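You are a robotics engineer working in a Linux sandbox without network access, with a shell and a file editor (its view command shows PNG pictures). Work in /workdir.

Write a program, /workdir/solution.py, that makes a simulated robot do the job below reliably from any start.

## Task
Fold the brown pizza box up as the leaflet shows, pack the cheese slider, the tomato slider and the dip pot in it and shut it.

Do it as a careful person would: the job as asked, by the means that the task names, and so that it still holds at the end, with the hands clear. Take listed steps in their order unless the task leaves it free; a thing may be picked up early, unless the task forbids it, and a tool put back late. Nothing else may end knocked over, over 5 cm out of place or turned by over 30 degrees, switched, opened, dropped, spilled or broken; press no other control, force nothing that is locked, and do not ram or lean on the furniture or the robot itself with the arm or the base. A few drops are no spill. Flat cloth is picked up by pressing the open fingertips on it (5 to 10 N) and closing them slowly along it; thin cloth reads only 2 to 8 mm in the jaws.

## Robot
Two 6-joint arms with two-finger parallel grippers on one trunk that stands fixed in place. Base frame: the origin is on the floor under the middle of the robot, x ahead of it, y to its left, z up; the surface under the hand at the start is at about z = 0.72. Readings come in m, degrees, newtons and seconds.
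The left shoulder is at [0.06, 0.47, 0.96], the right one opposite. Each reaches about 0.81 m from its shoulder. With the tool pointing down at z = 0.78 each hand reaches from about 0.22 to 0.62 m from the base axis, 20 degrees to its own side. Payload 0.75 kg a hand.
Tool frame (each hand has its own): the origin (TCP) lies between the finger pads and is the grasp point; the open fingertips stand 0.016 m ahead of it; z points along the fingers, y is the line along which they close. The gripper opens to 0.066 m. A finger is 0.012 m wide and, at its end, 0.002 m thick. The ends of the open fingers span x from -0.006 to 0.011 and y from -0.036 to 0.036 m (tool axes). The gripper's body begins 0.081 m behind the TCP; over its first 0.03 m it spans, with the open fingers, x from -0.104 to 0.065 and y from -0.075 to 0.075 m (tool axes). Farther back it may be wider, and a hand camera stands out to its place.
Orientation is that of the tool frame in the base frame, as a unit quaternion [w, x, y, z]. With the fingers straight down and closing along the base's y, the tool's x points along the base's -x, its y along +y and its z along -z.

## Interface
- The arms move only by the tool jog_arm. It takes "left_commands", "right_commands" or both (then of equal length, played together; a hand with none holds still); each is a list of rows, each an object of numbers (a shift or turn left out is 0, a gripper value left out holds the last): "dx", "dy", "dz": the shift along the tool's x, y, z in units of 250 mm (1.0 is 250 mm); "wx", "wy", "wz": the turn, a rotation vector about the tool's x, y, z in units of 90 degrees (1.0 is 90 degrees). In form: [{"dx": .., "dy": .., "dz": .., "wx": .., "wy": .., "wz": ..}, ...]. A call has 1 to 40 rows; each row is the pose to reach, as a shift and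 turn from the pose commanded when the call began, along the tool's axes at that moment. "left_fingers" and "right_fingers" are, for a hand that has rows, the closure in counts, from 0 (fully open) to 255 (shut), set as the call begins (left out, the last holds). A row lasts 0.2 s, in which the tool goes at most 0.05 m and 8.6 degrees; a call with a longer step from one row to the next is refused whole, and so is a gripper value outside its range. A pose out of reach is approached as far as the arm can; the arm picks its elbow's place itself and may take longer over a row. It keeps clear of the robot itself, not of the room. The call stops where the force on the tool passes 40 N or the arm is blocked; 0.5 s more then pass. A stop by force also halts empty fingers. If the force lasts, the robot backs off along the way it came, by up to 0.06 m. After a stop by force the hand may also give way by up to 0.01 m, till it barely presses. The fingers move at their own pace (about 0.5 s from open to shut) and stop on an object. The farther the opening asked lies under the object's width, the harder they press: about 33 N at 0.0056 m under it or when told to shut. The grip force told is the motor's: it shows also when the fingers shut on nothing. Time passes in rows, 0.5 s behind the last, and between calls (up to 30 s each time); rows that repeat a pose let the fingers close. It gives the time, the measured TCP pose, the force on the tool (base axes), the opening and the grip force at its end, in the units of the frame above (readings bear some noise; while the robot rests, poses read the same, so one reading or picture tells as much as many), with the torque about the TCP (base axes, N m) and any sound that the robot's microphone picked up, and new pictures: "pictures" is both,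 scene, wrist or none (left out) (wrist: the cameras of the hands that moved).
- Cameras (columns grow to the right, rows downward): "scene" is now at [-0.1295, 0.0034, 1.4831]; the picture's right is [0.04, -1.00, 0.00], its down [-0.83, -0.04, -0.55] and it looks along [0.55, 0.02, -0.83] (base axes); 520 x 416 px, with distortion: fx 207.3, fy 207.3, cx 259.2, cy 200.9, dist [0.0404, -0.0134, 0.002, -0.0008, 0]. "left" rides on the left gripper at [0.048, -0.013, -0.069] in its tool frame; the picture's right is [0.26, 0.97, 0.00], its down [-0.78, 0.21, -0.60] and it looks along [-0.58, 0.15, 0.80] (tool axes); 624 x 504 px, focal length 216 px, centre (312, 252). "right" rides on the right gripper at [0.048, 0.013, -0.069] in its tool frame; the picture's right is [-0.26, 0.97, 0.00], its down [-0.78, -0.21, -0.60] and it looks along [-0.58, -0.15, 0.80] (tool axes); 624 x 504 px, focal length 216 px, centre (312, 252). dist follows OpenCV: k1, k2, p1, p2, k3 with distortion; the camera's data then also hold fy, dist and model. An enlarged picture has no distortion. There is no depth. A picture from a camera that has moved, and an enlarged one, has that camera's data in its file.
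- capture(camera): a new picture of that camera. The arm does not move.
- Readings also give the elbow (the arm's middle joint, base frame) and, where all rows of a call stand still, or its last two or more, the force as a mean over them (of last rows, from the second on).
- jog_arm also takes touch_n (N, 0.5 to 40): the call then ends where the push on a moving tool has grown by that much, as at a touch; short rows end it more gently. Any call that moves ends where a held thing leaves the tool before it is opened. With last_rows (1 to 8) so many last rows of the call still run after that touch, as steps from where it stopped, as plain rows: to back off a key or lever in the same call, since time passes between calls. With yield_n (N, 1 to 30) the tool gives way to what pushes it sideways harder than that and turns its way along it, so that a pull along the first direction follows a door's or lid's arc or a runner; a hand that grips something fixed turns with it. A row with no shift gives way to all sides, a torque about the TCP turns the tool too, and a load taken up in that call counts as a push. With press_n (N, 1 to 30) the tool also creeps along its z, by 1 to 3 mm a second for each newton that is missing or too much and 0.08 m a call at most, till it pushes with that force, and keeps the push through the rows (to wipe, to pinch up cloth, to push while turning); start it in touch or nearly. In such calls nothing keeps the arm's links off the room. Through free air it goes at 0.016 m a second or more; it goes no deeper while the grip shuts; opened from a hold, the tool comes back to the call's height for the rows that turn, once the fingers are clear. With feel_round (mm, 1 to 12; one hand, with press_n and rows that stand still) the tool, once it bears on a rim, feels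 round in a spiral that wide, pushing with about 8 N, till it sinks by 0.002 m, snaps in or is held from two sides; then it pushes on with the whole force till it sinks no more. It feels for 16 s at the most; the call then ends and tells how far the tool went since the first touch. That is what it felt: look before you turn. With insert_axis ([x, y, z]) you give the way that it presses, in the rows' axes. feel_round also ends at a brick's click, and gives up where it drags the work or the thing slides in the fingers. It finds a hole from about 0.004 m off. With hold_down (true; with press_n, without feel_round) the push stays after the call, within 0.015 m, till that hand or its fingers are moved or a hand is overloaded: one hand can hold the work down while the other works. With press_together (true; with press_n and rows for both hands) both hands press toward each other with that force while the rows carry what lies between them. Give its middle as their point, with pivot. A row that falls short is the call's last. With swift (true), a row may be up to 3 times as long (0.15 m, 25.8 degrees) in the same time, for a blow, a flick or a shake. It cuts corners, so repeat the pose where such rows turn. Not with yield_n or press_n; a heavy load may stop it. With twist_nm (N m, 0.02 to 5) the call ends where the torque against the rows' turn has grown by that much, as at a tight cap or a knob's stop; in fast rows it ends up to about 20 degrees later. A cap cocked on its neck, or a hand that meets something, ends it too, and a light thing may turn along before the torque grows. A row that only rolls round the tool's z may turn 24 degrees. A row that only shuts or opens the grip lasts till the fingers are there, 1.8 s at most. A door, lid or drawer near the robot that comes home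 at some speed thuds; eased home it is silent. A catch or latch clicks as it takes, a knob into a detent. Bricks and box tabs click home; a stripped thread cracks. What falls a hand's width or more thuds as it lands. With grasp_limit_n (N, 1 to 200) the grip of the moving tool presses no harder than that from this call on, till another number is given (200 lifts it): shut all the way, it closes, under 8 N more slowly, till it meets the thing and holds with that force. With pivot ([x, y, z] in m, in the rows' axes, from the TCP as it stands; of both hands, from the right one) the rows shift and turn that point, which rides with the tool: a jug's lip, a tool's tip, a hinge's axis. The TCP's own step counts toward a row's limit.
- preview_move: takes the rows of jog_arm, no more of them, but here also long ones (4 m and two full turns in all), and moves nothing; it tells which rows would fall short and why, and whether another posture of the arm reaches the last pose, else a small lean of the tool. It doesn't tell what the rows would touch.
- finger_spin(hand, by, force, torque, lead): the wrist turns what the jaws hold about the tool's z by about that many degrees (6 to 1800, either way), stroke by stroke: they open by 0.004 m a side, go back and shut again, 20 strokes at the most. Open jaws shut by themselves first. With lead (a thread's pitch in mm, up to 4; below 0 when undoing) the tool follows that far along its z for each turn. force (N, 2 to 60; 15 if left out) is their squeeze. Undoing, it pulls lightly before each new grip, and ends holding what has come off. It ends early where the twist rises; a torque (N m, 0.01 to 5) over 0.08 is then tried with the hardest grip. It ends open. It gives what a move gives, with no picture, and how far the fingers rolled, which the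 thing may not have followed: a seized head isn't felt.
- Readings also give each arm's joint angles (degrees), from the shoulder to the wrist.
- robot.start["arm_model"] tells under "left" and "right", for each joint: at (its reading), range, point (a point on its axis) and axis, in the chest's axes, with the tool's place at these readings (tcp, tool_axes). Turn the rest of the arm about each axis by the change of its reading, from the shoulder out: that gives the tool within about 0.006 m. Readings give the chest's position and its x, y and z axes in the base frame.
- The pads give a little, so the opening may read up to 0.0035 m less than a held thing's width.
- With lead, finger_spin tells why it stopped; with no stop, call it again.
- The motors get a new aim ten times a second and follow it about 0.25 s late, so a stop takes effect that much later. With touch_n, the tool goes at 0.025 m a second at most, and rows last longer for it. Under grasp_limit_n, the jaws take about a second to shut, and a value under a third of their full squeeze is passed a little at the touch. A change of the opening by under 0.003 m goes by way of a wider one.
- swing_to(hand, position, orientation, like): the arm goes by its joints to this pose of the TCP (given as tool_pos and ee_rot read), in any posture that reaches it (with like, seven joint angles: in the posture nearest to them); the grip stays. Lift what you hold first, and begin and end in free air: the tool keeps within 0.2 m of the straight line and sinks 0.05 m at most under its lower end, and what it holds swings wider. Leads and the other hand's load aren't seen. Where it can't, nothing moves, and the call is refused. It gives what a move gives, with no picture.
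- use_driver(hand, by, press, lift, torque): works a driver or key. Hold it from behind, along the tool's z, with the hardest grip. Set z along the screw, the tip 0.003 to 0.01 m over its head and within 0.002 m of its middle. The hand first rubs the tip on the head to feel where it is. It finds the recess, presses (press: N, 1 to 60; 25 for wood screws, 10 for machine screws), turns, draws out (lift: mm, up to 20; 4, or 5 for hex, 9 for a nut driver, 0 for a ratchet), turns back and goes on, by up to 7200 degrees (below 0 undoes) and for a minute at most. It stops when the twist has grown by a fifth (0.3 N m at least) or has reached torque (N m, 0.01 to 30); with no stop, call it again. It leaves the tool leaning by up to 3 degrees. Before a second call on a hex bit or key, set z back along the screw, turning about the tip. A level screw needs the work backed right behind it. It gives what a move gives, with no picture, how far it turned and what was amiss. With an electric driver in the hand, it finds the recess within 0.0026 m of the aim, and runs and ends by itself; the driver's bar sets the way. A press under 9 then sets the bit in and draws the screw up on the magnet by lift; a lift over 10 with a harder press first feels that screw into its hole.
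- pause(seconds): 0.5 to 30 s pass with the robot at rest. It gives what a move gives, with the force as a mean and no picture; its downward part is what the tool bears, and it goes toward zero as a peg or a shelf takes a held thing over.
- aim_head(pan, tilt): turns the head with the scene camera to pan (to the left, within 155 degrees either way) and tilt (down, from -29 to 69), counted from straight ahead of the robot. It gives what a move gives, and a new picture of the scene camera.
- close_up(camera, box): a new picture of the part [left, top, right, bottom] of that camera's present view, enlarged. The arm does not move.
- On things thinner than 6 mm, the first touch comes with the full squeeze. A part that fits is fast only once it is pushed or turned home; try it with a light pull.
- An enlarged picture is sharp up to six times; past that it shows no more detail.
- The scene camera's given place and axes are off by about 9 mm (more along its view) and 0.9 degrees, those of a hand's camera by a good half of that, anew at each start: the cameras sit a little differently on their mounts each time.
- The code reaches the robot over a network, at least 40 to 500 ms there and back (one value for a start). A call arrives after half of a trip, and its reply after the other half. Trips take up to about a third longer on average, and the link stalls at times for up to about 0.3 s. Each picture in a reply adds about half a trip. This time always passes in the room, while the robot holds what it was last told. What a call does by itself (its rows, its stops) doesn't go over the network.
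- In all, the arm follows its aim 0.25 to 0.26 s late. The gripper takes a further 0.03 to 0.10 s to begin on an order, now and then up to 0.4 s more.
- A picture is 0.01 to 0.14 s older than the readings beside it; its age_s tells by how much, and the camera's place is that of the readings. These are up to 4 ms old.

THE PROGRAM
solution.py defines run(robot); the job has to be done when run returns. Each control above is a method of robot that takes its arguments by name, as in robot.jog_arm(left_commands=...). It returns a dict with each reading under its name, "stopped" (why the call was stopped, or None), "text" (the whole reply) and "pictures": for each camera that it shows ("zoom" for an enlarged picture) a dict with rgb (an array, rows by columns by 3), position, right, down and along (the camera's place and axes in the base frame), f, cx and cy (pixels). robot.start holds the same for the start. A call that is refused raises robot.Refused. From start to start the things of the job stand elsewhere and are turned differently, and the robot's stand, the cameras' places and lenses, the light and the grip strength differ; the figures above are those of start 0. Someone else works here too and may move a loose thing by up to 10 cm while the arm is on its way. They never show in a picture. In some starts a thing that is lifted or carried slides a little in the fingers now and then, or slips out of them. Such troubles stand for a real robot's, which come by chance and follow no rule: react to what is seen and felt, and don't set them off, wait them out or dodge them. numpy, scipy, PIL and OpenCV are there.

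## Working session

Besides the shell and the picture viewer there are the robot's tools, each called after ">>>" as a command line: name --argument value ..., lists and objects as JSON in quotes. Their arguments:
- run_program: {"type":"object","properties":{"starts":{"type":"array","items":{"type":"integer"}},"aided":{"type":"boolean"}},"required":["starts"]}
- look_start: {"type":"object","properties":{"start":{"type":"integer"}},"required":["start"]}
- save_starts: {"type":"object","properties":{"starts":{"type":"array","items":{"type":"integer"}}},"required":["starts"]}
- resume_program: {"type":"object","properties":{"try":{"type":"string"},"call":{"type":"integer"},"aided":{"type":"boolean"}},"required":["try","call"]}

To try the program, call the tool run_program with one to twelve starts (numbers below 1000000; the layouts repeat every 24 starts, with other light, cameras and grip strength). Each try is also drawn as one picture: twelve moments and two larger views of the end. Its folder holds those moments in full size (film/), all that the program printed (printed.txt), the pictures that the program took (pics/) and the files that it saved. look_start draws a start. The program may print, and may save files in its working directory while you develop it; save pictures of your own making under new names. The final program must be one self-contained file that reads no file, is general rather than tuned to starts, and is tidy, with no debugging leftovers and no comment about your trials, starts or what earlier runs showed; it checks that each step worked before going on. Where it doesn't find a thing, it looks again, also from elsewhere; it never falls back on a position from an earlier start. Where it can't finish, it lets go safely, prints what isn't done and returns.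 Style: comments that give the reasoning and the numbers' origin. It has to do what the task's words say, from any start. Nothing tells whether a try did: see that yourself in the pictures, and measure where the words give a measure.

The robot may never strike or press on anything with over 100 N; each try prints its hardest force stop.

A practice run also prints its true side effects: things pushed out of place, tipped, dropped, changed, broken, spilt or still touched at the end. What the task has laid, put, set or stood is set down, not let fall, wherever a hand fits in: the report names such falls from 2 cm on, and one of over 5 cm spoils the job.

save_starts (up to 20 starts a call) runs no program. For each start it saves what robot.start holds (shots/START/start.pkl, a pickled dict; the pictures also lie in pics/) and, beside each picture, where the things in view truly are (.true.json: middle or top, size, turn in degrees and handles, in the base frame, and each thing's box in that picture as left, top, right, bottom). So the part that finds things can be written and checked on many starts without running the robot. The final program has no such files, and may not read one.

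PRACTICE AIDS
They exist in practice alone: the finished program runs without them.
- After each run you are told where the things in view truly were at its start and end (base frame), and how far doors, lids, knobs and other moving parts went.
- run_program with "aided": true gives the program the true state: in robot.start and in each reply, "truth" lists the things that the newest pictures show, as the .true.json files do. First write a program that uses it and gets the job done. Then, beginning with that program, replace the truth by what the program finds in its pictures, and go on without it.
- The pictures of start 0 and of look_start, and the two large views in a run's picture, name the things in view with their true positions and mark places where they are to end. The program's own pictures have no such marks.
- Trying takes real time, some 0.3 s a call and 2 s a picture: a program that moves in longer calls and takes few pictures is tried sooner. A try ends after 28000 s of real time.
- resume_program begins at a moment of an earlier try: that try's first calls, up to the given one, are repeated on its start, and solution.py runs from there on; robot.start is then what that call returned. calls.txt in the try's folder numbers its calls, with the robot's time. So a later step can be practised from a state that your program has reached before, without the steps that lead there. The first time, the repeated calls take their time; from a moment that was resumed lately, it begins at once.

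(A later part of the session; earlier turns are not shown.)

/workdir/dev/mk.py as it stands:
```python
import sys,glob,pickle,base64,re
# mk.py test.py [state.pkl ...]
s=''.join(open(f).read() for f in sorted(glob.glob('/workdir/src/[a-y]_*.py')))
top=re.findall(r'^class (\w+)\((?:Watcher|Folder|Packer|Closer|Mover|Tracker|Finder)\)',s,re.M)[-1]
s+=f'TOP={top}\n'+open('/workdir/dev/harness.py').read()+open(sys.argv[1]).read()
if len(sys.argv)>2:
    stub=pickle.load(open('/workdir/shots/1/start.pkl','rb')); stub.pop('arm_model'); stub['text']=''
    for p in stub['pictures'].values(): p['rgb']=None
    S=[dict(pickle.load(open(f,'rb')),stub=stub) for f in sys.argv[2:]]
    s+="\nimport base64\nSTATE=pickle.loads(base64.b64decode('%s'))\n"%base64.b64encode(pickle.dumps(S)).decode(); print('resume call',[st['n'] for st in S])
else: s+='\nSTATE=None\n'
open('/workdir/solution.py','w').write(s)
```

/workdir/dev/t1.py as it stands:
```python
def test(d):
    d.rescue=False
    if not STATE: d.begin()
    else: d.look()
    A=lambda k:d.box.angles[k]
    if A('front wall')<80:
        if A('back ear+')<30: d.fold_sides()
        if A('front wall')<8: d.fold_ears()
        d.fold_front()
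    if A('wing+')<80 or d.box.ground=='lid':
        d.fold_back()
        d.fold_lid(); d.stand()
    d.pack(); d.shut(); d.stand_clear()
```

```bash
cd /workdir; for s in 91 72 80; do python3 dev/mk.py dev/t1.py runs/056_start$s/state_sides.pkl; N=600 OMP_NUM_THREADS=1 python3 dev/crash.py $((s%24)) | grep  "team\|miss\|STEP\|Error\|carry\|hold" | cut -c1-110 | paste -sd' ' | sed 's/[0-9]* STEP/\n/g; s/ at \[[^]]*\] z \[[^]]*\]//g'; done
```

```text
resume call [154]

 fold the side- 
 fold the side+ 
 fold the back ear+ 159 hold 30 right 172 team apart 122: r 19 | l 20 
 fold the front ear+ 190 hold 31 right 203 team apart 34: l 25 | r 28 
 fold the front ear- 221 team apart 29: r 23 | l 29 
 fold the back ear- 239 team apart 154: r 29 | l 30 
 raise the front wall 257 hold 30 right 270 team apart 45: l 12 | r 27 
 fold the inner wall down until both tabs click 288 team apart 30: l 24 | r 30 316 hold 31 right 
 fold the back wall 333 hold 27 right 
 fold the wing- 349 team apart 50: r 30 | l 24 
 fold the wing+ 371 team apart 31: l 8 | r 28 
 fold the flap 393 team apart 44: l 6 | r 28 397 hold 6 left 414 team apart 58: r 17 | l 16 
 fold the wing+ 
 put the box on its base 431 hold 28 right 444 carry cheese slider left 20 19 lean 28 slot [-42 0 30] 461 carry tomato slider left 30 21 lean 10 slot [38 25 30] 478 carry dip pot right 13 22 lean 28 slot [18 -50 30] 
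 shut the lid 496 team apart 39: r 24 | l 18
resume call [189]

 fold the side- 
 fold the side+ 
 fold the back ear+ 194 hold 31 right 207 team apart 69: r 19 | l 24 
 fold the front ear+ 225 hold 31 right 238 team apart 43: l 26 | r 28 
 fold the front ear- 256 team apart 34: r 22 | l 30 
 fold the back ear- 274 team apart 104: r 29 | l 30 
 raise the front wall 292 hold 30 right 305 team apart 35: l 23 | r 26 
 fold the inner wall down until both tabs click 322 team apart 34: l 24 | r 29 350 hold 31 right 
 fold the back wall 366 hold 26 right 
 fold the wing- 382 team apart 55: r 31 | l 25 
 fold the wing+ 404 team apart 31: l 8 | r 27 
 fold the flap 426 team apart 62: l 4 | r 27 430 hold 4 left 447 team apart 70: r 24 | l 15 
 fold the wing+ 
 put the box on its base 464 hold 28 right 477 carry cheese slider left 9 6 lean 35 slot [-42 25 30] 494 carry tomato slider left 25 21 lean 10 slot [38 25 30] 511 carry dip pot right 19 21 lean 31 slot [-22 -50 30] 
 shut the lid 528 team apart 48: r 24 | l 16
resume call [114]

 fold the side- 
 fold the side+ 
 fold the back ear+ 119 hold 31 right 132 team apart 72: r 21 | l 27 
 fold the front ear+ 150 hold 31 right 163 team apart 33: l 26 | r 29 
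 fold the front ear- 181 team apart 34: r 22 | l 30 
 fold the back ear- 199 team apart 104: r 29 | l 30 
 raise the front wall 217 hold 30 right 230 team apart 35: l 24 | r 26 
 fold the inner wall down until both tabs click 247 team apart 34: l 22 | r 29 275 hold 31 right 
 fold the back wall 291 hold 26 right 
 fold the wing- 307 team apart 55: r 31 | l 25 
 fold the wing+ 329 team apart 31: l 11 | r 27 
 fold the flap 351 team apart 31: l -13 | r 28 355 hold -13 left 372 team apart 72: r 25 | l 10 
 fold the wing+ 
 put the box on its base 389 hold 28 right 402 carry cheese slider left 2 2 lean 35 slot [18 -50 30] 419 carry tomato slider left 19 17 lean 32 slot [-42 -0 30] 436 carry dip pot left 16 -15 lean 45 slot [18 50 30] 
 shut the lid 453 team apart 30: r 24 | l 14
```

```bash
cd /workdir; python3 dev/mk.py dev/t1.py; cp -r src /tmp/src_057
```

```text
(no output)
```

>>> run_program --starts '[72,73,75,79,80,85,89,91,98,107,116,118]' --aided true

```text
start 72: the program ran to its end; ended at 1360 s after 595 calls; force stops 0; side effects: none; picture: runs/057_start72/film.png
truly, at the start (base frame, m): brown pizza box middle [0.306, -0.246, 0.721], turned 142.0 degrees; cheese slider middle [0.562, -0.011, 0.745], turned 36.0 degrees; brown pizza box inside top [0.305, -0.247, 0.723], turned 142.0 degrees; tomato slider middle [0.51, 0.059, 0.745], turned 76.0 degrees; dip pot middle [0.615, -0.082, 0.738], turned 36.0 degrees; brown pizza box right front ear middle [0.282, -0.076, 0.721], turned to -0.0 degrees (shut 90.0, open 0.0); brown pizza box inner wall middle [0.418, -0.104, 0.721], turned to -0.0 degrees (shut 90.0, open 0.0); brown pizza box left side middle [0.404, -0.322, 0.721], turned to 0.0 degrees (shut 90.0, open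 0.0); brown pizza box wall top middle [0.399, -0.128, 0.721], turned to -0.0 degrees (shut 90.0, open 0.0); brown pizza box left front ear middle [0.476, -0.23, 0.721], turned to -0.0 degrees (shut 90.0, open 0.0); brown pizza box front wall middle [0.38, -0.152, 0.721], turned to -0.0 degrees (shut 90.0, open 0.0); brown pizza box left back ear middle [0.331, -0.415, 0.721], turned to 0.0 degrees (shut 90.0, open 0.0); order tray middle [0.562, -0.011, 0.724], turned 36.0 degrees; brown pizza box back wall middle [0.232, -0.339, 0.721], turned to -0.0 degrees (shut 90.0, open 0.0); pizza box leaflet middle [0.441, -0.536, 0.853], turned -138.0 degrees; brown pizza box right side middle [0.209, -0.169, 0.721], turned to 0.0 degrees (shut 90.0, open 0.0)
truly, at the end (base frame, m): brown pizza box middle [0.365, -0.117, 0.721], turned 158.0 degrees; pizza box leaflet middle [0.441, -0.536, 0.853], turned -138.0 degrees; brown pizza box back wall middle [0.329, -0.203, 0.749], turned to 88.1 degrees (shut 90.0, open 0.0); brown pizza box right back ear middle [0.269, -0.173, 0.749], turned to 89.5 degrees (shut 90.0, open 0.0); brown pizza box lid middle [0.362, -0.123, 0.773], turned to 93.9 degrees (shut 90.0, open 0.0); brown pizza box left lid wing middle [0.447, -0.156, 0.752], turned to 93.4 degrees (shut 90.0, open 0.0); brown pizza box left side middle [0.454, -0.154, 0.749], turned to 89.6 degrees (shut 90.0, open 0.0); brown pizza box right lid wing middle [0.28, -0.086, 0.752], turned to 94.6 degrees (shut 90.0, open 0.0); brown pizza box right side middle [0.276, -0.08, 0.749], turned to 89.9 degrees (shut 90.0, open 0.0); tool head leaflet middle [0.481, -0.554, 1.493], turned -135.0 degrees; brown pizza box wall top middle [0.399, -0.035, 0.777], turned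 to 81.0 degrees (shut 90.0, open 0.0)
truly, parts that move: brown pizza box right front ear turns from 90 (shut) to 0 (open) degrees: -0 at the start, -41.6 to 154.7 on the way, 89.6 at the end; brown pizza box inner wall turns from 90 (shut) to 0 (open) degrees: -0 at the start, -0 to 110.4 on the way, 98.1 at the end; brown pizza box left side turns from 90 (shut) to 0 (open) degrees: 0 at the start, 0 to 143.7 on the way, 89.6 at the end; brown pizza box wall top turns from 90 (shut) to 0 (open) degrees: -0 at the start, -0.4 to 97.5 on the way, 81 at the end; brown pizza box left front ear turns from 90 (shut) to 0 (open) degrees: -0 at the start, -20.6 to 155.4 on the way, 89.6 at the end; brown pizza box front wall turns from 90 (shut) to 0 (open) degrees: -0 at the start, -2.1 to 90.6 on the way, 89.6 at the end; brown pizza box left back ear turns from 90 (shut) to 0 (open) degrees: 0 at the start, -20.5 to 156.4 on the way, 89.5 at the end; brown pizza box back wall turns from 90 (shut) to 0 (open) degrees: -0 at the start, -0.3 to 90.5 on the way, 88.1 at the end

start 73: the program ran to its end; ended at 1198 s after 529 calls; force stops 1, the hardest at 40 N; side effects: none; picture: runs/057_start73/film.png
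truly, at the start (base frame, m): brown pizza box middle [0.288, -0.22, 0.721], turned 149.0 degrees; cheese slider middle [0.539, 0.097, 0.745], turned 143.0 degrees; brown pizza box inside top [0.287, -0.221, 0.723], turned 149.0 degrees; tomato slider middle [0.487, 0.026, 0.745], turned -177.0 degrees; dip pot middle [0.592, 0.168, 0.738], turned 143.0 degrees; brown pizza box front wall middle [0.35, -0.118, 0.721], turned to -0.0 degrees (shut 90.0, open 0.0); brown pizza box left front ear middle [0.455, -0.184, 0.721], turned to -0.0 degrees (shut 90.0, open 0.0); brown pizza box wall top middle [0.366, -0.091, 0.721], turned to -0.0 degrees (shut 90.0, open 0.0); brown pizza box inner wall middle [0.382, -0.065, 0.721], turned to -0.0 degrees (shut 90.0, open 0.0); brown pizza box left side middle [0.394, -0.284, 0.721], turned to 0.0 degrees (shut 90.0, open 0.0); brown pizza box right front ear middle [0.243, -0.055, 0.721], turned to -0.0 degrees (shut 90.0, open 0.0); brown pizza box right side middle [0.182, -0.155, 0.721], turned to 0.0 degrees (shut 90.0, open 0.0); brown pizza box back wall middle [0.226, -0.321, 0.721], turned to -0.0 degrees (shut 90.0, open 0.0); brown pizza box left back ear middle [0.333, -0.384, 0.721], turned to 0.0 degrees (shut 90.0, open 0.0); pizza box leaflet middle [0.407, -0.51, 0.853], turned -131.0 degrees; yellow t-shirt middle [0.675, -0.29, 0.764], its own corners (two of the hem, then the upper outer ends) [[0.614, -0.362, 0.723], [0.669, -0.269, 0.722], [0.708, -0.438, 0.732], [0.584, -0.296, 0.721]], the middle of its top edge [0.775, -0.235, 0.724], 12% lying open
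truly, at the end (base frame, m): brown pizza box middle [0.363, -0.103, 0.721], turned 157.0 degrees; brown pizza box inside top [0.362, -0.104, 0.723], turned 157.0 degrees; pizza box leaflet middle [0.411, -0.515, 0.853], turned -132.0 degrees; brown pizza box back wall middle [0.327, -0.188, 0.749], turned to 88.4 degrees (shut 90.0, open 0.0); brown pizza box right back ear middle [0.266, -0.158, 0.749], turned to 89.6 degrees (shut 90.0, open 0.0); brown pizza box lid middle [0.36, -0.109, 0.774], turned to 92.9 degrees (shut 90.0, open 0.0); brown pizza box left lid wing middle [0.445, -0.141, 0.753], turned to 93.5 degrees (shut 90.0, open 0.0); brown pizza box left side middle [0.452, -0.14, 0.749], turned to 89.5 degrees (shut 90.0, open 0.0); brown pizza box right lid wing middle [0.278, -0.071, 0.753], turned to 94.8 degrees (shut 90.0, open 0.0); brown pizza box right side middle [0.273, -0.065, 0.749], turned to 89.7 degrees (shut 90.0, open 0.0)
truly, parts that move: brown pizza box front wall turns from 90 (shut) to 0 (open) degrees: -0 at the start, -2.7 to 90.5 on the way, 89.6 at the end; brown pizza box left front ear turns from 90 (shut) to 0 (open) degrees: -0 at the start, -27.9 to 154.7 on the way, 89.6 at the end; brown pizza box wall top turns from 90 (shut) to 0 (open) degrees: -0 at the start, -0.4 to 97.1 on the way, 81.4 at the end; brown pizza box inner wall turns from 90 (shut) to 0 (open) degrees: -0 at the start, -0 to 109.6 on the way, 97.7 at the end; brown pizza box left side turns from 90 (shut) to 0 (open) degrees: 0 at the start, 0 to 146.3 on the way, 89.5 at the end; brown pizza box right front ear turns from 90 (shut) to 0 (open) degrees: -0 at the start, -38 to 155.7 on the way, 89.6 at the end; brown pizza box right side turns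 from 90 (shut) to 0 (open) degrees: 0 at the start, 0 to 149.2 on the way, 89.7 at the end; brown pizza box back wall turns from 90 (shut) to 0 (open) degrees: -0 at the start, -0.8 to 90.5 on the way, 88.4 at the end

start 75: the program ran to its end; ended at 1472 s after 619 calls; force stops 0; side effects: none; picture: runs/057_start75/film.png
truly, at the start (base frame, m): brown pizza box middle [0.334, -0.15, 0.721], turned 110.0 degrees; cheese slider middle [0.598, 0.176, 0.745], turned 77.0 degrees; brown pizza box inside top [0.332, -0.151, 0.723], turned 110.0 degrees; tomato slider middle [0.513, 0.196, 0.745], turned 117.0 degrees; dip pot middle [0.684, 0.156, 0.738], turned 77.0 degrees; brown pizza box left side middle [0.376, -0.267, 0.721], turned to 0.0 degrees (shut 90.0, open 0.0); brown pizza box front wall middle [0.446, -0.11, 0.721], turned to -0.0 degrees (shut 90.0, open 0.0); brown pizza box left front ear middle [0.486, -0.228, 0.721], turned to -0.0 degrees (shut 90.0, open 0.0); brown pizza box wall top middle [0.475, -0.1, 0.721], turned to -0.0 degrees (shut 90.0, open 0.0); brown pizza box back wall middle [0.222, -0.191, 0.721], turned to -0.0 degrees (shut 90.0, open 0.0); brown pizza box left back ear middle [0.265, -0.307, 0.721], turned to 0.0 degrees (shut 90.0, open 0.0); brown pizza box inner wall middle [0.504, -0.09, 0.721], turned to -0.0 degrees (shut 90.0, open 0.0); brown pizza box right side middle [0.292, -0.033, 0.721], turned to 0.0 degrees (shut 90.0, open 0.0); brown pizza box right front ear middle [0.403, 0.006, 0.721], turned to -0.0 degrees (shut 90.0, open 0.0); pizza box leaflet middle [0.508, -0.47, 0.853], turned -134.0 degrees; brown pizza box left lid wing middle [0.149, -0.337, 0.721], turned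 to 0.0 degrees (shut 90.0, open 0.0)
truly, at the end (base frame, m): brown pizza box middle [0.363, -0.093, 0.721], turned 159.0 degrees; brown pizza box inside top [0.362, -0.095, 0.723], turned 159.0 degrees; pizza box leaflet middle [0.508, -0.47, 0.853], turned -134.0 degrees; brown pizza box back wall middle [0.33, -0.18, 0.749], turned to 87.9 degrees (shut 90.0, open 0.0); brown pizza box right back ear middle [0.269, -0.152, 0.749], turned to 89.5 degrees (shut 90.0, open 0.0); brown pizza box lid middle [0.36, -0.1, 0.773], turned to 94.3 degrees (shut 90.0, open 0.0); brown pizza box left lid wing middle [0.444, -0.129, 0.752], turned to 99.2 degrees (shut 90.0, open 0.0); brown pizza box left side middle [0.453, -0.128, 0.749], turned to 89.7 degrees (shut 90.0, open 0.0); brown pizza box right lid wing middle [0.278, -0.066, 0.752], turned to 97.6 degrees (shut 90.0, open 0.0); brown pizza box right side middle [0.273, -0.059, 0.749], turned to 89.7 degrees (shut 90.0, open 0.0)
truly, parts that move: brown pizza box left side turns from 90 (shut) to 0 (open) degrees: 0 at the start, 0 to 146.1 on the way, 89.7 at the end; brown pizza box front wall turns from 90 (shut) to 0 (open) degrees: -0 at the start, -1.3 to 91.2 on the way, 89.5 at the end; brown pizza box left front ear turns from 90 (shut) to 0 (open) degrees: -0 at the start, -27.4 to 155.9 on the way, 89.6 at the end; brown pizza box wall top turns from 90 (shut) to 0 (open) degrees: -0 at the start, -0.3 to 96.8 on the way, 87 at the end; brown pizza box back wall turns from 90 (shut) to 0 (open) degrees: -0 at the start, -0.9 to 90.5 on the way, 87.9 at the end; brown pizza box left back ear turns from 90 (shut) to 0 (open) degrees: 0 at the start, -27.4 to 156.4 on the way, 89.5 at the end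; brown pizza box inner wall turns from 90 (shut) to 0 (open) degrees: -0 at the start, -0 to 105.8 on the way, 92.2 at the end; brown pizza box right side turns from 90 (shut) to 0 (open) degrees: 0 at the start, -0.1 to 147 on the way, 89.7 at the end

start 79: the program ran to its end; ended at 1303 s after 520 calls; force stops 1, the hardest at 40 N; side effects: none; picture: runs/057_start79/film.png
truly, at the start (base frame, m): brown pizza box middle [0.337, -0.239, 0.721], turned 141.0 degrees; cheese slider middle [0.486, 0.049, 0.745], turned 31.0 degrees; brown pizza box inside top [0.336, -0.24, 0.723], turned 141.0 degrees; tomato slider middle [0.441, 0.125, 0.745], turned 71.0 degrees; dip pot middle [0.531, -0.026, 0.738], turned 31.0 degrees; brown pizza box left side middle [0.433, -0.318, 0.721], turned to 0.0 degrees (shut 90.0, open 0.0); pizza box leaflet middle [0.43, -0.511, 0.853], turned -133.0 degrees; brown pizza box left front ear middle [0.508, -0.227, 0.721], turned to -0.0 degrees (shut 90.0, open 0.0); brown pizza box right front ear middle [0.316, -0.069, 0.721], turned to -0.0 degrees (shut 90.0, open 0.0); order tray middle [0.486, 0.049, 0.724], turned 31.0 degrees; brown pizza box left back ear middle [0.359, -0.409, 0.721], turned to 0.0 degrees (shut 90.0, open 0.0); yellow t-shirt middle [0.675, -0.29, 0.764], its own corners (two of the hem, then the upper outer ends) [[0.614, -0.362, 0.723], [0.669, -0.269, 0.722], [0.709, -0.438, 0.732], [0.584, -0.296, 0.721]], the middle of its top edge [0.775, -0.235, 0.724], 12% lying open; brown pizza box front wall middle [0.413, -0.147, 0.721], turned to -0.0 degrees (shut 90.0, open 0.0); brown pizza box inner wall middle [0.452, -0.1, 0.721], turned to -0.0 degrees (shut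 90.0, open 0.0); brown pizza box wall top middle [0.433, -0.123, 0.721], turned to -0.0 degrees (shut 90.0, open 0.0); brown pizza box back wall middle [0.262, -0.331, 0.721], turned to -0.0 degrees (shut 90.0, open 0.0)
truly, at the end (base frame, m): brown pizza box inside top [0.348, -0.123, 0.723], turned 161.0 degrees; pizza box leaflet middle [0.43, -0.511, 0.853], turned -133.0 degrees; brown pizza box back wall middle [0.318, -0.209, 0.749], turned to 88.1 degrees (shut 90.0, open 0.0); brown pizza box lid middle [0.346, -0.127, 0.775], turned to 92.7 degrees (shut 90.0, open 0.0); brown pizza box left lid wing middle [0.433, -0.153, 0.754], turned to 92.9 degrees (shut 90.0, open 0.0); brown pizza box left side middle [0.44, -0.152, 0.749], turned to 89.4 degrees (shut 90.0, open 0.0); brown pizza box right lid wing middle [0.262, -0.096, 0.754], turned to 95.9 degrees (shut 90.0, open 0.0); brown pizza box right side middle [0.257, -0.09, 0.749], turned to 89.7 degrees (shut 90.0, open 0.0); brown pizza box wall top middle [0.376, -0.037, 0.777], turned to 81.2 degrees (shut 90.0, open 0.0); tool head leaflet middle [0.481, -0.554, 1.493], turned -135.0 degrees
truly, parts that move: brown pizza box left side turns from 90 (shut) to 0 (open) degrees: 0 at the start, 0 to 143.4 on the way, 89.4 at the end; brown pizza box left front ear turns from 90 (shut) to 0 (open) degrees: -0 at the start, -15.8 to 155.3 on the way, 89.6 at the end; brown pizza box right front ear turns from 90 (shut) to 0 (open) degrees: -0 at the start, -40.1 to 155.2 on the way, 89.6 at the end; brown pizza box left back ear turns from 90 (shut) to 0 (open) degrees: 0 at the start, -16.2 to 156.2 on the way, 89.5 at the end; brown pizza box front wall turns from 90 (shut) to 0 (open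) degrees: -0 at the start, -0.7 to 90.7 on the way, 89.6 at the end; brown pizza box inner wall turns from 90 (shut) to 0 (open) degrees: -0 at the start, -0 to 109.6 on the way, 97.9 at the end; brown pizza box wall top turns from 90 (shut) to 0 (open) degrees: -0 at the start, -0.4 to 96.6 on the way, 81.2 at the end; brown pizza box back wall turns from 90 (shut) to 0 (open) degrees: -0 at the start, -0.5 to 90.2 on the way, 88.1 at the end

start 80: the program ran to its end; ended at 1262 s after 557 calls; force stops 0; side effects: none; picture: runs/057_start80/film.png
truly, at the start (base frame, m): brown pizza box middle [0.366, -0.165, 0.721], turned 113.0 degrees; cheese slider middle [0.638, 0.1, 0.745], turned 139.0 degrees; brown pizza box inside top [0.364, -0.165, 0.723], turned 113.0 degrees; tomato slider middle [0.58, 0.033, 0.745], turned 179.0 degrees; dip pot middle [0.696, 0.166, 0.738], turned 139.0 degrees; brown pizza box left side middle [0.415, -0.279, 0.721], turned to 0.0 degrees (shut 90.0, open 0.0); brown pizza box back wall middle [0.256, -0.212, 0.721], turned to -0.0 degrees (shut 90.0, open 0.0); brown pizza box left back ear middle [0.307, -0.325, 0.721], turned to 0.0 degrees (shut 90.0, open 0.0); brown pizza box front wall middle [0.475, -0.117, 0.721], turned to -0.0 degrees (shut 90.0, open 0.0); brown pizza box right front ear middle [0.425, -0.004, 0.721], turned to -0.0 degrees (shut 90.0, open 0.0); brown pizza box right side middle [0.317, -0.05, 0.721], turned to 0.0 degrees (shut 90.0, open 0.0); brown pizza box left front ear middle [0.523, -0.232, 0.721], turned to -0.0 degrees (shut 90.0, open 0.0); brown pizza box wall top middle [0.504, -0.105, 0.721], turned to -0.0 degrees (shut 90.0, open 0.0); brown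 pizza box right back ear middle [0.209, -0.097, 0.721], turned to 0.0 degrees (shut 90.0, open 0.0); brown pizza box inner wall middle [0.532, -0.093, 0.721], turned to -0.0 degrees (shut 90.0, open 0.0); brown pizza box lid middle [0.151, -0.257, 0.721], turned to 0.0 degrees (shut 90.0, open 0.0)
truly, at the end (base frame, m): brown pizza box middle [0.36, -0.098, 0.721], turned 159.0 degrees; brown pizza box back wall middle [0.327, -0.184, 0.749], turned to 88.4 degrees (shut 90.0, open 0.0); pizza box leaflet middle [0.517, -0.469, 0.853], turned -139.0 degrees; brown pizza box right back ear middle [0.266, -0.157, 0.749], turned to 89.5 degrees (shut 90.0, open 0.0); brown pizza box lid middle [0.357, -0.104, 0.774], turned to 93.1 degrees (shut 90.0, open 0.0); brown pizza box left lid wing middle [0.443, -0.133, 0.753], turned to 94.7 degrees (shut 90.0, open 0.0); brown pizza box left side middle [0.45, -0.132, 0.749], turned to 89.5 degrees (shut 90.0, open 0.0); brown pizza box right lid wing middle [0.274, -0.069, 0.753], turned to 94.7 degrees (shut 90.0, open 0.0); brown pizza box right side middle [0.269, -0.064, 0.749], turned to 89.7 degrees (shut 90.0, open 0.0)
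truly, parts that move: brown pizza box left side turns from 90 (shut) to 0 (open) degrees: 0 at the start, 0 to 144.8 on the way, 89.5 at the end; brown pizza box back wall turns from 90 (shut) to 0 (open) degrees: -0 at the start, -0.6 to 90.5 on the way, 88.4 at the end; brown pizza box left back ear turns from 90 (shut) to 0 (open) degrees: 0 at the start, -19.9 to 157.1 on the way, 89.5 at the end; brown pizza box front wall turns from 90 (shut) to 0 (open) degrees: -0 at the start, -1.5 to 90.6 on the way, 89.6 at the end; brown pizza box right front ear turns from 90 (shut) to 0 (open) degrees: -0 at the start, -35.5 to 156.4 on the way, 89.6 at the end; brown pizza box right side turns from 90 (shut) to 0 (open) degrees: 0 at the start, -0.1 to 148.6 on the way, 89.7 at the end; brown pizza box left front ear turns from 90 (shut) to 0 (open) degrees: -0 at the start, -19.6 to 155.7 on the way, 89.6 at the end; brown pizza box wall top turns from 90 (shut) to 0 (open) degrees: -0 at the start, -0.4 to 97.5 on the way, 80.5 at the end

start 85: the program ran to its end; ended at 1054 s after 553 calls; force stops 0; side effects: none; picture: runs/057_start85/film.png
truly, at the start (base frame, m): brown pizza box middle [0.405, -0.178, 0.721], turned 127.0 degrees; cheese slider middle [0.607, 0.176, 0.745], turned -29.0 degrees; brown pizza box inside top [0.404, -0.179, 0.723], turned 127.0 degrees; tomato slider middle [0.65, 0.253, 0.745], turned 11.0 degrees; dip pot middle [0.564, 0.099, 0.738], turned -29.0 degrees; brown pizza box right side middle [0.331, -0.079, 0.721], turned to 0.0 degrees (shut 90.0, open 0.0); brown pizza box right back ear middle [0.237, -0.149, 0.721], turned to 0.0 degrees (shut 90.0, open 0.0); order tray middle [0.607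, 0.176, 0.724], turned -29.0 degrees; brown pizza box back wall middle [0.309, -0.25, 0.721], turned to -0.0 degrees (shut 90.0, open 0.0); brown pizza box right front ear middle [0.425, -0.009, 0.721], turned to -0.0 degrees (shut 90.0, open 0.0); brown pizza box front wall middle [0.501, -0.107, 0.721], turned to -0.0 degrees (shut 90.0, open 0.0); brown pizza box right lid wing middle [0.147, -0.229, 0.721], turned to 0.0 degrees (shut 90.0, open 0.0); brown pizza box left side middle [0.479, -0.278, 0.721], turned to 0.0 degrees (shut 90.0, open 0.0); brown pizza box wall top middle [0.525, -0.089, 0.721], turned to -0.0 degrees (shut 90.0, open 0.0); brown pizza box lid middle [0.218, -0.318, 0.721], turned to 0.0 degrees (shut 90.0, open 0.0); brown pizza box left back ear middle [0.385, -0.348, 0.721], turned to 0.0 degrees (shut 90.0, open 0.0)
truly, at the end (base frame, m): brown pizza box middle [0.308, -0.185, 0.721], turned 136.0 degrees; cheese slider middle [0.607, 0.176, 0.745], turned -29.0 degrees; brown pizza box inside top [0.306, -0.186, 0.723], turned 136.0 degrees; tomato slider middle [0.65, 0.253, 0.745], turned 11.0 degrees; dip pot middle [0.564, 0.099, 0.738], turned -29.0 degrees; brown pizza box inner wall middle [0.397, -0.091, 0.761], turned to 64.0 degrees (shut 90.0, open 0.0); brown pizza box wall top middle [0.409, -0.079, 0.738], turned to 55.4 degrees (shut 90.0, open 0.0); brown pizza box right front ear middle [0.319, -0.075, 0.749], turned to 91.3 degrees (shut 90.0, open 0.0); brown pizza box front wall middle [0.389, -0.099, 0.728], turned to 13.5 degrees (shut 90.0, open 0.0); brown pizza box left front ear middle [0.418, -0.171, 0.752], turned to 93.3 degrees (shut 90.0, open 0.0); brown pizza box right side middle [0.238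, -0.118, 0.749], turned to 89.3 degrees (shut 90.0, open 0.0); brown pizza box right back ear middle [0.197, -0.203, 0.749], turned to 86.4 degrees (shut 90.0, open 0.0); brown pizza box left back ear middle [0.297, -0.299, 0.752], turned to 86.9 degrees (shut 90.0, open 0.0); brown pizza box left side middle [0.38, -0.254, 0.749], turned to 83.1 degrees (shut 90.0, open 0.0); brown pizza box back wall middle [0.225, -0.271, 0.722], turned to 0.0 degrees (shut 90.0, open 0.0); order tray middle [0.607, 0.176, 0.724], turned -29.0 degrees
truly, parts that move: brown pizza box right side turns from 90 (shut) to 0 (open) degrees: 0 at the start, -0.1 to 151.9 on the way, 89.3 at the end; brown pizza box right back ear turns from 90 (shut) to 0 (open) degrees: 0 at the start, -48.3 to 154.6 on the way, 86.4 at the end; brown pizza box back wall turns from 90 (shut) to 0 (open) degrees: -0 at the start, -6.1 to 0.3 on the way, 0 at the end; brown pizza box right front ear turns from 90 (shut) to 0 (open) degrees: -0 at the start, -48.3 to 155.6 on the way, 91.3 at the end; brown pizza box front wall turns from 90 (shut) to 0 (open) degrees: -0 at the start, -0.9 to 90.6 on the way, 13.5 at the end; brown pizza box right lid wing turns from 90 (shut) to 0 (open) degrees: 0 at the start, 0 to 0.2 on the way, 0.2 at the end; brown pizza box left side turns from 90 (shut) to 0 (open) degrees: 0 at the start, 0 to 147 on the way, 83.1 at the end; brown pizza box wall top turns from 90 (shut) to 0 (open) degrees: -0 at the start, -0.3 to 96.8 on the way, 55.4 at the end

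start 89: the program ran to its end; ended at 955 s after 427 calls; force stops 4, the hardest at 43 N; side effects: none; picture: runs/057_start89/film.png
truly, at the start (base frame, m): brown pizza box middle [0.284, -0.236, 0.721], turned 104.0 degrees; cheese slider middle [0.489, 0.07, 0.745], turned -109.0 degrees; brown pizza box inside top [0.282, -0.236, 0.723], turned 104.0 degrees; tomato slider middle [0.572, 0.041, 0.745], turned -69.0 degrees; dip pot middle [0.406, 0.098, 0.738], turned -109.0 degrees; brown pizza box front wall middle [0.4, -0.208, 0.721], turned to -0.0 degrees (shut 90.0, open 0.0); brown pizza box wall top middle [0.43, -0.201, 0.721], turned to -0.0 degrees (shut 90.0, open 0.0); brown pizza box inner wall middle [0.459, -0.194, 0.721], turned to -0.0 degrees (shut 90.0, open 0.0); brown pizza box left front ear middle [0.427, -0.329, 0.721], turned to -0.0 degrees (shut 90.0, open 0.0); brown pizza box left side middle [0.313, -0.357, 0.721], turned to 0.0 degrees (shut 90.0, open 0.0); brown pizza box right front ear middle [0.369, -0.088, 0.721], turned to -0.0 degrees (shut 90.0, open 0.0); order tray middle [0.489, 0.07, 0.724], turned -109.0 degrees; brown pizza box right side middle [0.255, -0.115, 0.721], turned to 0.0 degrees (shut 90.0, open 0.0); yellow t-shirt middle [0.675, -0.29, 0.764], its own corners (two of the hem, then the upper outer ends) [[0.614, -0.362, 0.723], [0.669, -0.269, 0.722], [0.708, -0.438, 0.732], [0.584, -0.296, 0.721]], the middle of its top edge [0.775, -0.235, 0.724], 12% lying open; pizza box leaflet middle [0.473, -0.544, 0.853], turned -132.0 degrees
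truly, at the end (base frame, m): brown pizza box middle [0.315, -0.213, 0.721], turned 140.0 degrees; cheese slider middle [0.489, 0.07, 0.745], turned -109.0 degrees; brown pizza box inside top [0.314, -0.215, 0.723], turned 140.0 degrees; tomato slider middle [0.572, 0.041, 0.745], turned -69.0 degrees; dip pot middle [0.406, 0.098, 0.738], turned -109.0 degrees; brown pizza box right front ear middle [0.317, -0.101, 0.753], turned to 91.8 degrees (shut 90.0, open 0.0); brown pizza box inner wall middle [0.422, -0.087, 0.755], turned to 12.6 degrees (shut 90.0, open 0.0); brown pizza box left side middle [0.39, -0.277, 0.749], turned to 86.4 degrees (shut 90.0, open 0.0); brown pizza box wall top middle [0.411, -0.1, 0.73], turned to 39.2 degrees (shut 90.0, open 0.0); brown pizza box left front ear middle [0.425, -0.189, 0.751], turned to 86.6 degrees (shut 90.0, open 0.0); brown pizza box right side middle [0.238, -0.149, 0.749], turned to 82.3 degrees (shut 90.0, open 0.0); brown pizza box left back ear middle [0.31, -0.325, 0.751], turned to 89.9 degrees (shut 90.0, open 0.0); brown pizza box front wall middle [0.392, -0.122, 0.724], turned to 5.9 degrees (shut 90.0, open 0.0); brown pizza box right back ear middle [0.202, -0.237, 0.753], turned to 85.5 degrees (shut 90.0, open 0.0); brown pizza box back wall middle [0.238, -0.305, 0.722], turned to 0.2 degrees (shut 90.0, open 0.0); order tray middle [0.489, 0.07, 0.724], turned -109.0 degrees
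truly, parts that move: brown pizza box front wall turns from 90 (shut) to 0 (open) degrees: -0 at the start, -3.7 to 5.9 on the way, 5.9 at the end; brown pizza box wall top turns from 90 (shut) to 0 (open) degrees: -0 at the start, -0.6 to 39.2 on the way, 39.2 at the end; brown pizza box inner wall turns from 90 (shut) to 0 (open) degrees: -0 at the start, -0.2 to 12.6 on the way, 12.6 at the end; brown pizza box left front ear turns from 90 (shut) to 0 (open) degrees: -0 at the start, -34.4 to 155.2 on the way, 86.6 at the end; brown pizza box left side turns from 90 (shut) to 0 (open) degrees: 0 at the start, -0.1 to 148.4 on the way, 86.4 at the end; brown pizza box right front ear turns from 90 (shut) to 0 (open) degrees: -0 at the start, -40.6 to 154.9 on the way, 91.8 at the end; brown pizza box right side turns from 90 (shut) to 0 (open) degrees: 0 at the start, -0.1 to 149.9 on the way, 82.3 at the end; brown pizza box back wall turns from 90 (shut) to 0 (open) degrees: -0 at the start, -1 to 1 on the way, 0.2 at the end

start 91: the program ran to its end; ended at 1101 s after 552 calls; force stops 1, the hardest at 40 N; side effects: slider box right side is still touched; picture: runs/057_start91/film.png
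truly, at the start (base frame, m): brown pizza box middle [0.352, -0.226, 0.721], turned 101.0 degrees; cheese slider middle [0.491, 0.144, 0.745], turned -32.0 degrees; brown pizza box inside top [0.35, -0.226, 0.723], turned 101.0 degrees; tomato slider middle [0.537, 0.219, 0.745], turned 8.0 degrees; dip pot middle [0.445, 0.069, 0.738], turned -32.0 degrees; brown pizza box right side middle [0.329, -0.104, 0.721], turned to 0.0 degrees (shut 90.0, open 0.0); brown pizza box front wall middle [0.469, -0.204, 0.721], turned to -0.0 degrees (shut 90.0, open 0.0); brown pizza box wall top middle [0.5, -0.198, 0.721], turned to 0.0 degrees (shut 90.0, open 0.0); brown pizza box right front ear middle [0.444, -0.082, 0.721], turned to -0.0 degrees (shut 90.0, open 0.0); brown pizza box back wall middle [0.235, -0.248, 0.721], turned to -0.0 degrees (shut 90.0, open 0.0); brown pizza box left side middle [0.375, -0.348, 0.721], turned to 0.0 degrees (shut 90.0, open 0.0); brown pizza box inner wall middle [0.529, -0.192, 0.721], turned to 0.0 degrees (shut 90.0, open 0.0); brown pizza box right back ear middle [0.213, -0.126, 0.721], turned to 0.0 degrees (shut 90.0, open 0.0); order tray middle [0.491, 0.144, 0.724], turned -32.0 degrees; brown pizza box left front ear middle [0.491, -0.326, 0.721], turned to -0.0 degrees (shut 90.0, open 0.0); brown pizza box left back ear middle [0.259, -0.37, 0.721], turned to 0.0 degrees (shut 90.0, open 0.0)
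truly, at the end (base frame, m): brown pizza box middle [0.308, -0.196, 0.721], turned 140.0 degrees; cheese slider middle [0.491, 0.144, 0.745], turned -32.0 degrees; brown pizza box inside top [0.307, -0.197, 0.723], turned 140.0 degrees; tomato slider middle [0.537, 0.219, 0.745], turned 8.0 degrees; dip pot middle [0.445, 0.069, 0.738], turned -32.0 degrees; brown pizza box inner wall middle [0.396, -0.091, 0.761], turned to 82.1 degrees (shut 90.0, open 0.0); brown pizza box right front ear middle [0.311, -0.085, 0.751], turned to 91.3 degrees (shut 90.0, open 0.0); brown pizza box wall top middle [0.403, -0.082, 0.736], turned to 25.9 degrees (shut 90.0, open 0.0); brown pizza box front wall middle [0.384, -0.105, 0.728], turned to 12.9 degrees (shut 90.0, open 0.0); brown pizza box right side middle [0.233, -0.133, 0.749], turned to 86.3 degrees (shut 90.0, open 0.0); brown pizza box left front ear middle [0.417, -0.174, 0.751], turned to 92.9 degrees (shut 90.0, open 0.0); brown pizza box left side middle [0.384, -0.259, 0.749], turned to 86.0 degrees (shut 90.0, open 0.0); brown pizza box left back ear middle [0.305, -0.308, 0.751], turned to 89.3 degrees (shut 90.0, open 0.0); brown pizza box right back ear middle [0.199, -0.22, 0.751], turned to 89.5 degrees (shut 90.0, open 0.0); brown pizza box back wall middle [0.232, -0.288, 0.721], turned to 0.0 degrees (shut 90.0, open 0.0); order tray middle [0.491, 0.144, 0.724], turned -32.0 degrees
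truly, parts that move: brown pizza box right side turns from 90 (shut) to 0 (open) degrees: 0 at the start, -0.1 to 148 on the way, 86.3 at the end; brown pizza box front wall turns from 90 (shut) to 0 (open) degrees: -0 at the start, -0.6 to 90.5 on the way, 12.9 at the end; brown pizza box wall top turns from 90 (shut) to 0 (open) degrees: 0 at the start, -0.5 to 57 on the way, 25.9 at the end; brown pizza box right front ear turns from 90 (shut) to 0 (open) degrees: -0 at the start, -33 to 154.8 on the way, 91.3 at the end; brown pizza box back wall turns from 90 (shut) to 0 (open) degrees: -0 at the start, -0.8 to 0.2 on the way, 0 at the end; brown pizza box left side turns from 90 (shut) to 0 (open) degrees: 0 at the start, 0 to 147 on the way, 86 at the end; brown pizza box inner wall turns from 90 (shut) to 0 (open) degrees: 0 at the start, -0.1 to 138.9 on the way, 82.1 at the end; brown pizza box right back ear turns from 90 (shut) to 0 (open) degrees: 0 at the start, -32.9 to 156.9 on the way, 89.5 at the end

start 98: the program ran to its end; ended at 1221 s after 528 calls; force stops 0; side effects: none; picture: runs/057_start98/film.png
truly, at the start (base frame, m): brown pizza box middle [0.398, -0.127, 0.721], turned 135.0 degrees; cheese slider middle [0.595, 0.161, 0.745], turned 39.0 degrees; brown pizza box inside top [0.397, -0.129, 0.723], turned 135.0 degrees; tomato slider middle [0.54, 0.229, 0.745], turned 79.0 degrees; dip pot middle [0.651, 0.093, 0.738], turned 39.0 degrees; brown pizza box back wall middle [0.314, -0.212, 0.721], turned to -0.0 degrees (shut 90.0, open 0.0); brown pizza box left side middle [0.486, -0.215, 0.721], turned to 0.0 degrees (shut 90.0, open 0.0); brown pizza box right side middle [0.31, -0.04, 0.721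], turned to 0.0 degrees (shut 90.0, open 0.0); brown pizza box front wall middle [0.482, -0.043, 0.721], turned to -0.0 degrees (shut 90.0, open 0.0); brown pizza box left back ear middle [0.403, -0.298, 0.721], turned to 0.0 degrees (shut 90.0, open 0.0); brown pizza box right back ear middle [0.227, -0.123, 0.721], turned to 0.0 degrees (shut 90.0, open 0.0); brown pizza box wall top middle [0.504, -0.021, 0.721], turned to -0.0 degrees (shut 90.0, open 0.0); brown pizza box left front ear middle [0.569, -0.131, 0.721], turned to -0.0 degrees (shut 90.0, open 0.0); brown pizza box right front ear middle [0.393, 0.044, 0.721], turned to -0.0 degrees (shut 90.0, open 0.0); brown pizza box lid middle [0.234, -0.293, 0.721], turned to 0.0 degrees (shut 90.0, open 0.0); brown pizza box inner wall middle [0.525, 0.001, 0.721], turned to -0.0 degrees (shut 90.0, open 0.0)
truly, at the end (base frame, m): brown pizza box middle [0.355, -0.105, 0.721], turned 159.0 degrees; brown pizza box inside top [0.354, -0.107, 0.723], turned 159.0 degrees; pizza box leaflet middle [0.51, -0.447, 0.853], turned -139.0 degrees; brown pizza box back wall middle [0.321, -0.192, 0.749], turned to 87.7 degrees (shut 90.0, open 0.0); brown pizza box lid middle [0.352, -0.112, 0.776], turned to 92.5 degrees (shut 90.0, open 0.0); brown pizza box left lid wing middle [0.438, -0.142, 0.755], turned to 92.4 degrees (shut 90.0, open 0.0); brown pizza box left side middle [0.445, -0.14, 0.749], turned to 89.4 degrees (shut 90.0, open 0.0); brown pizza box right lid wing middle [0.269, -0.076, 0.755], turned to 93.8 degrees (shut 90.0, open 0.0); brown pizza box right side middle [0.265, -0.07, 0.749], turned to 90.9 degrees (shut 90.0, open 0.0)
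truly, parts that move: brown pizza box back wall turns from 90 (shut) to 0 (open) degrees: -0 at the start, -0.3 to 90.5 on the way, 87.7 at the end; brown pizza box left side turns from 90 (shut) to 0 (open) degrees: 0 at the start, -0.1 to 146.2 on the way, 89.4 at the end; brown pizza box right side turns from 90 (shut) to 0 (open) degrees: 0 at the start, -0.1 to 147.1 on the way, 90.9 at the end; brown pizza box front wall turns from 90 (shut) to 0 (open) degrees: -0 at the start, -1.3 to 90.6 on the way, 89.6 at the end; brown pizza box left back ear turns from 90 (shut) to 0 (open) degrees: 0 at the start, -27.6 to 156.3 on the way, 89.5 at the end; brown pizza box right back ear turns from 90 (shut) to 0 (open) degrees: 0 at the start, -28.4 to 156.3 on the way, 89.6 at the end; brown pizza box wall top turns from 90 (shut) to 0 (open) degrees: -0 at the start, -0.4 to 97.4 on the way, 80.6 at the end; brown pizza box left front ear turns from 90 (shut) to 0 (open) degrees: -0 at the start, -27.7 to 155.2 on the way, 89.6 at the end

start 107: the program ran to its end; ended at 1288 s after 602 calls; force stops 0; side effects: none; picture: runs/057_start107/film.png
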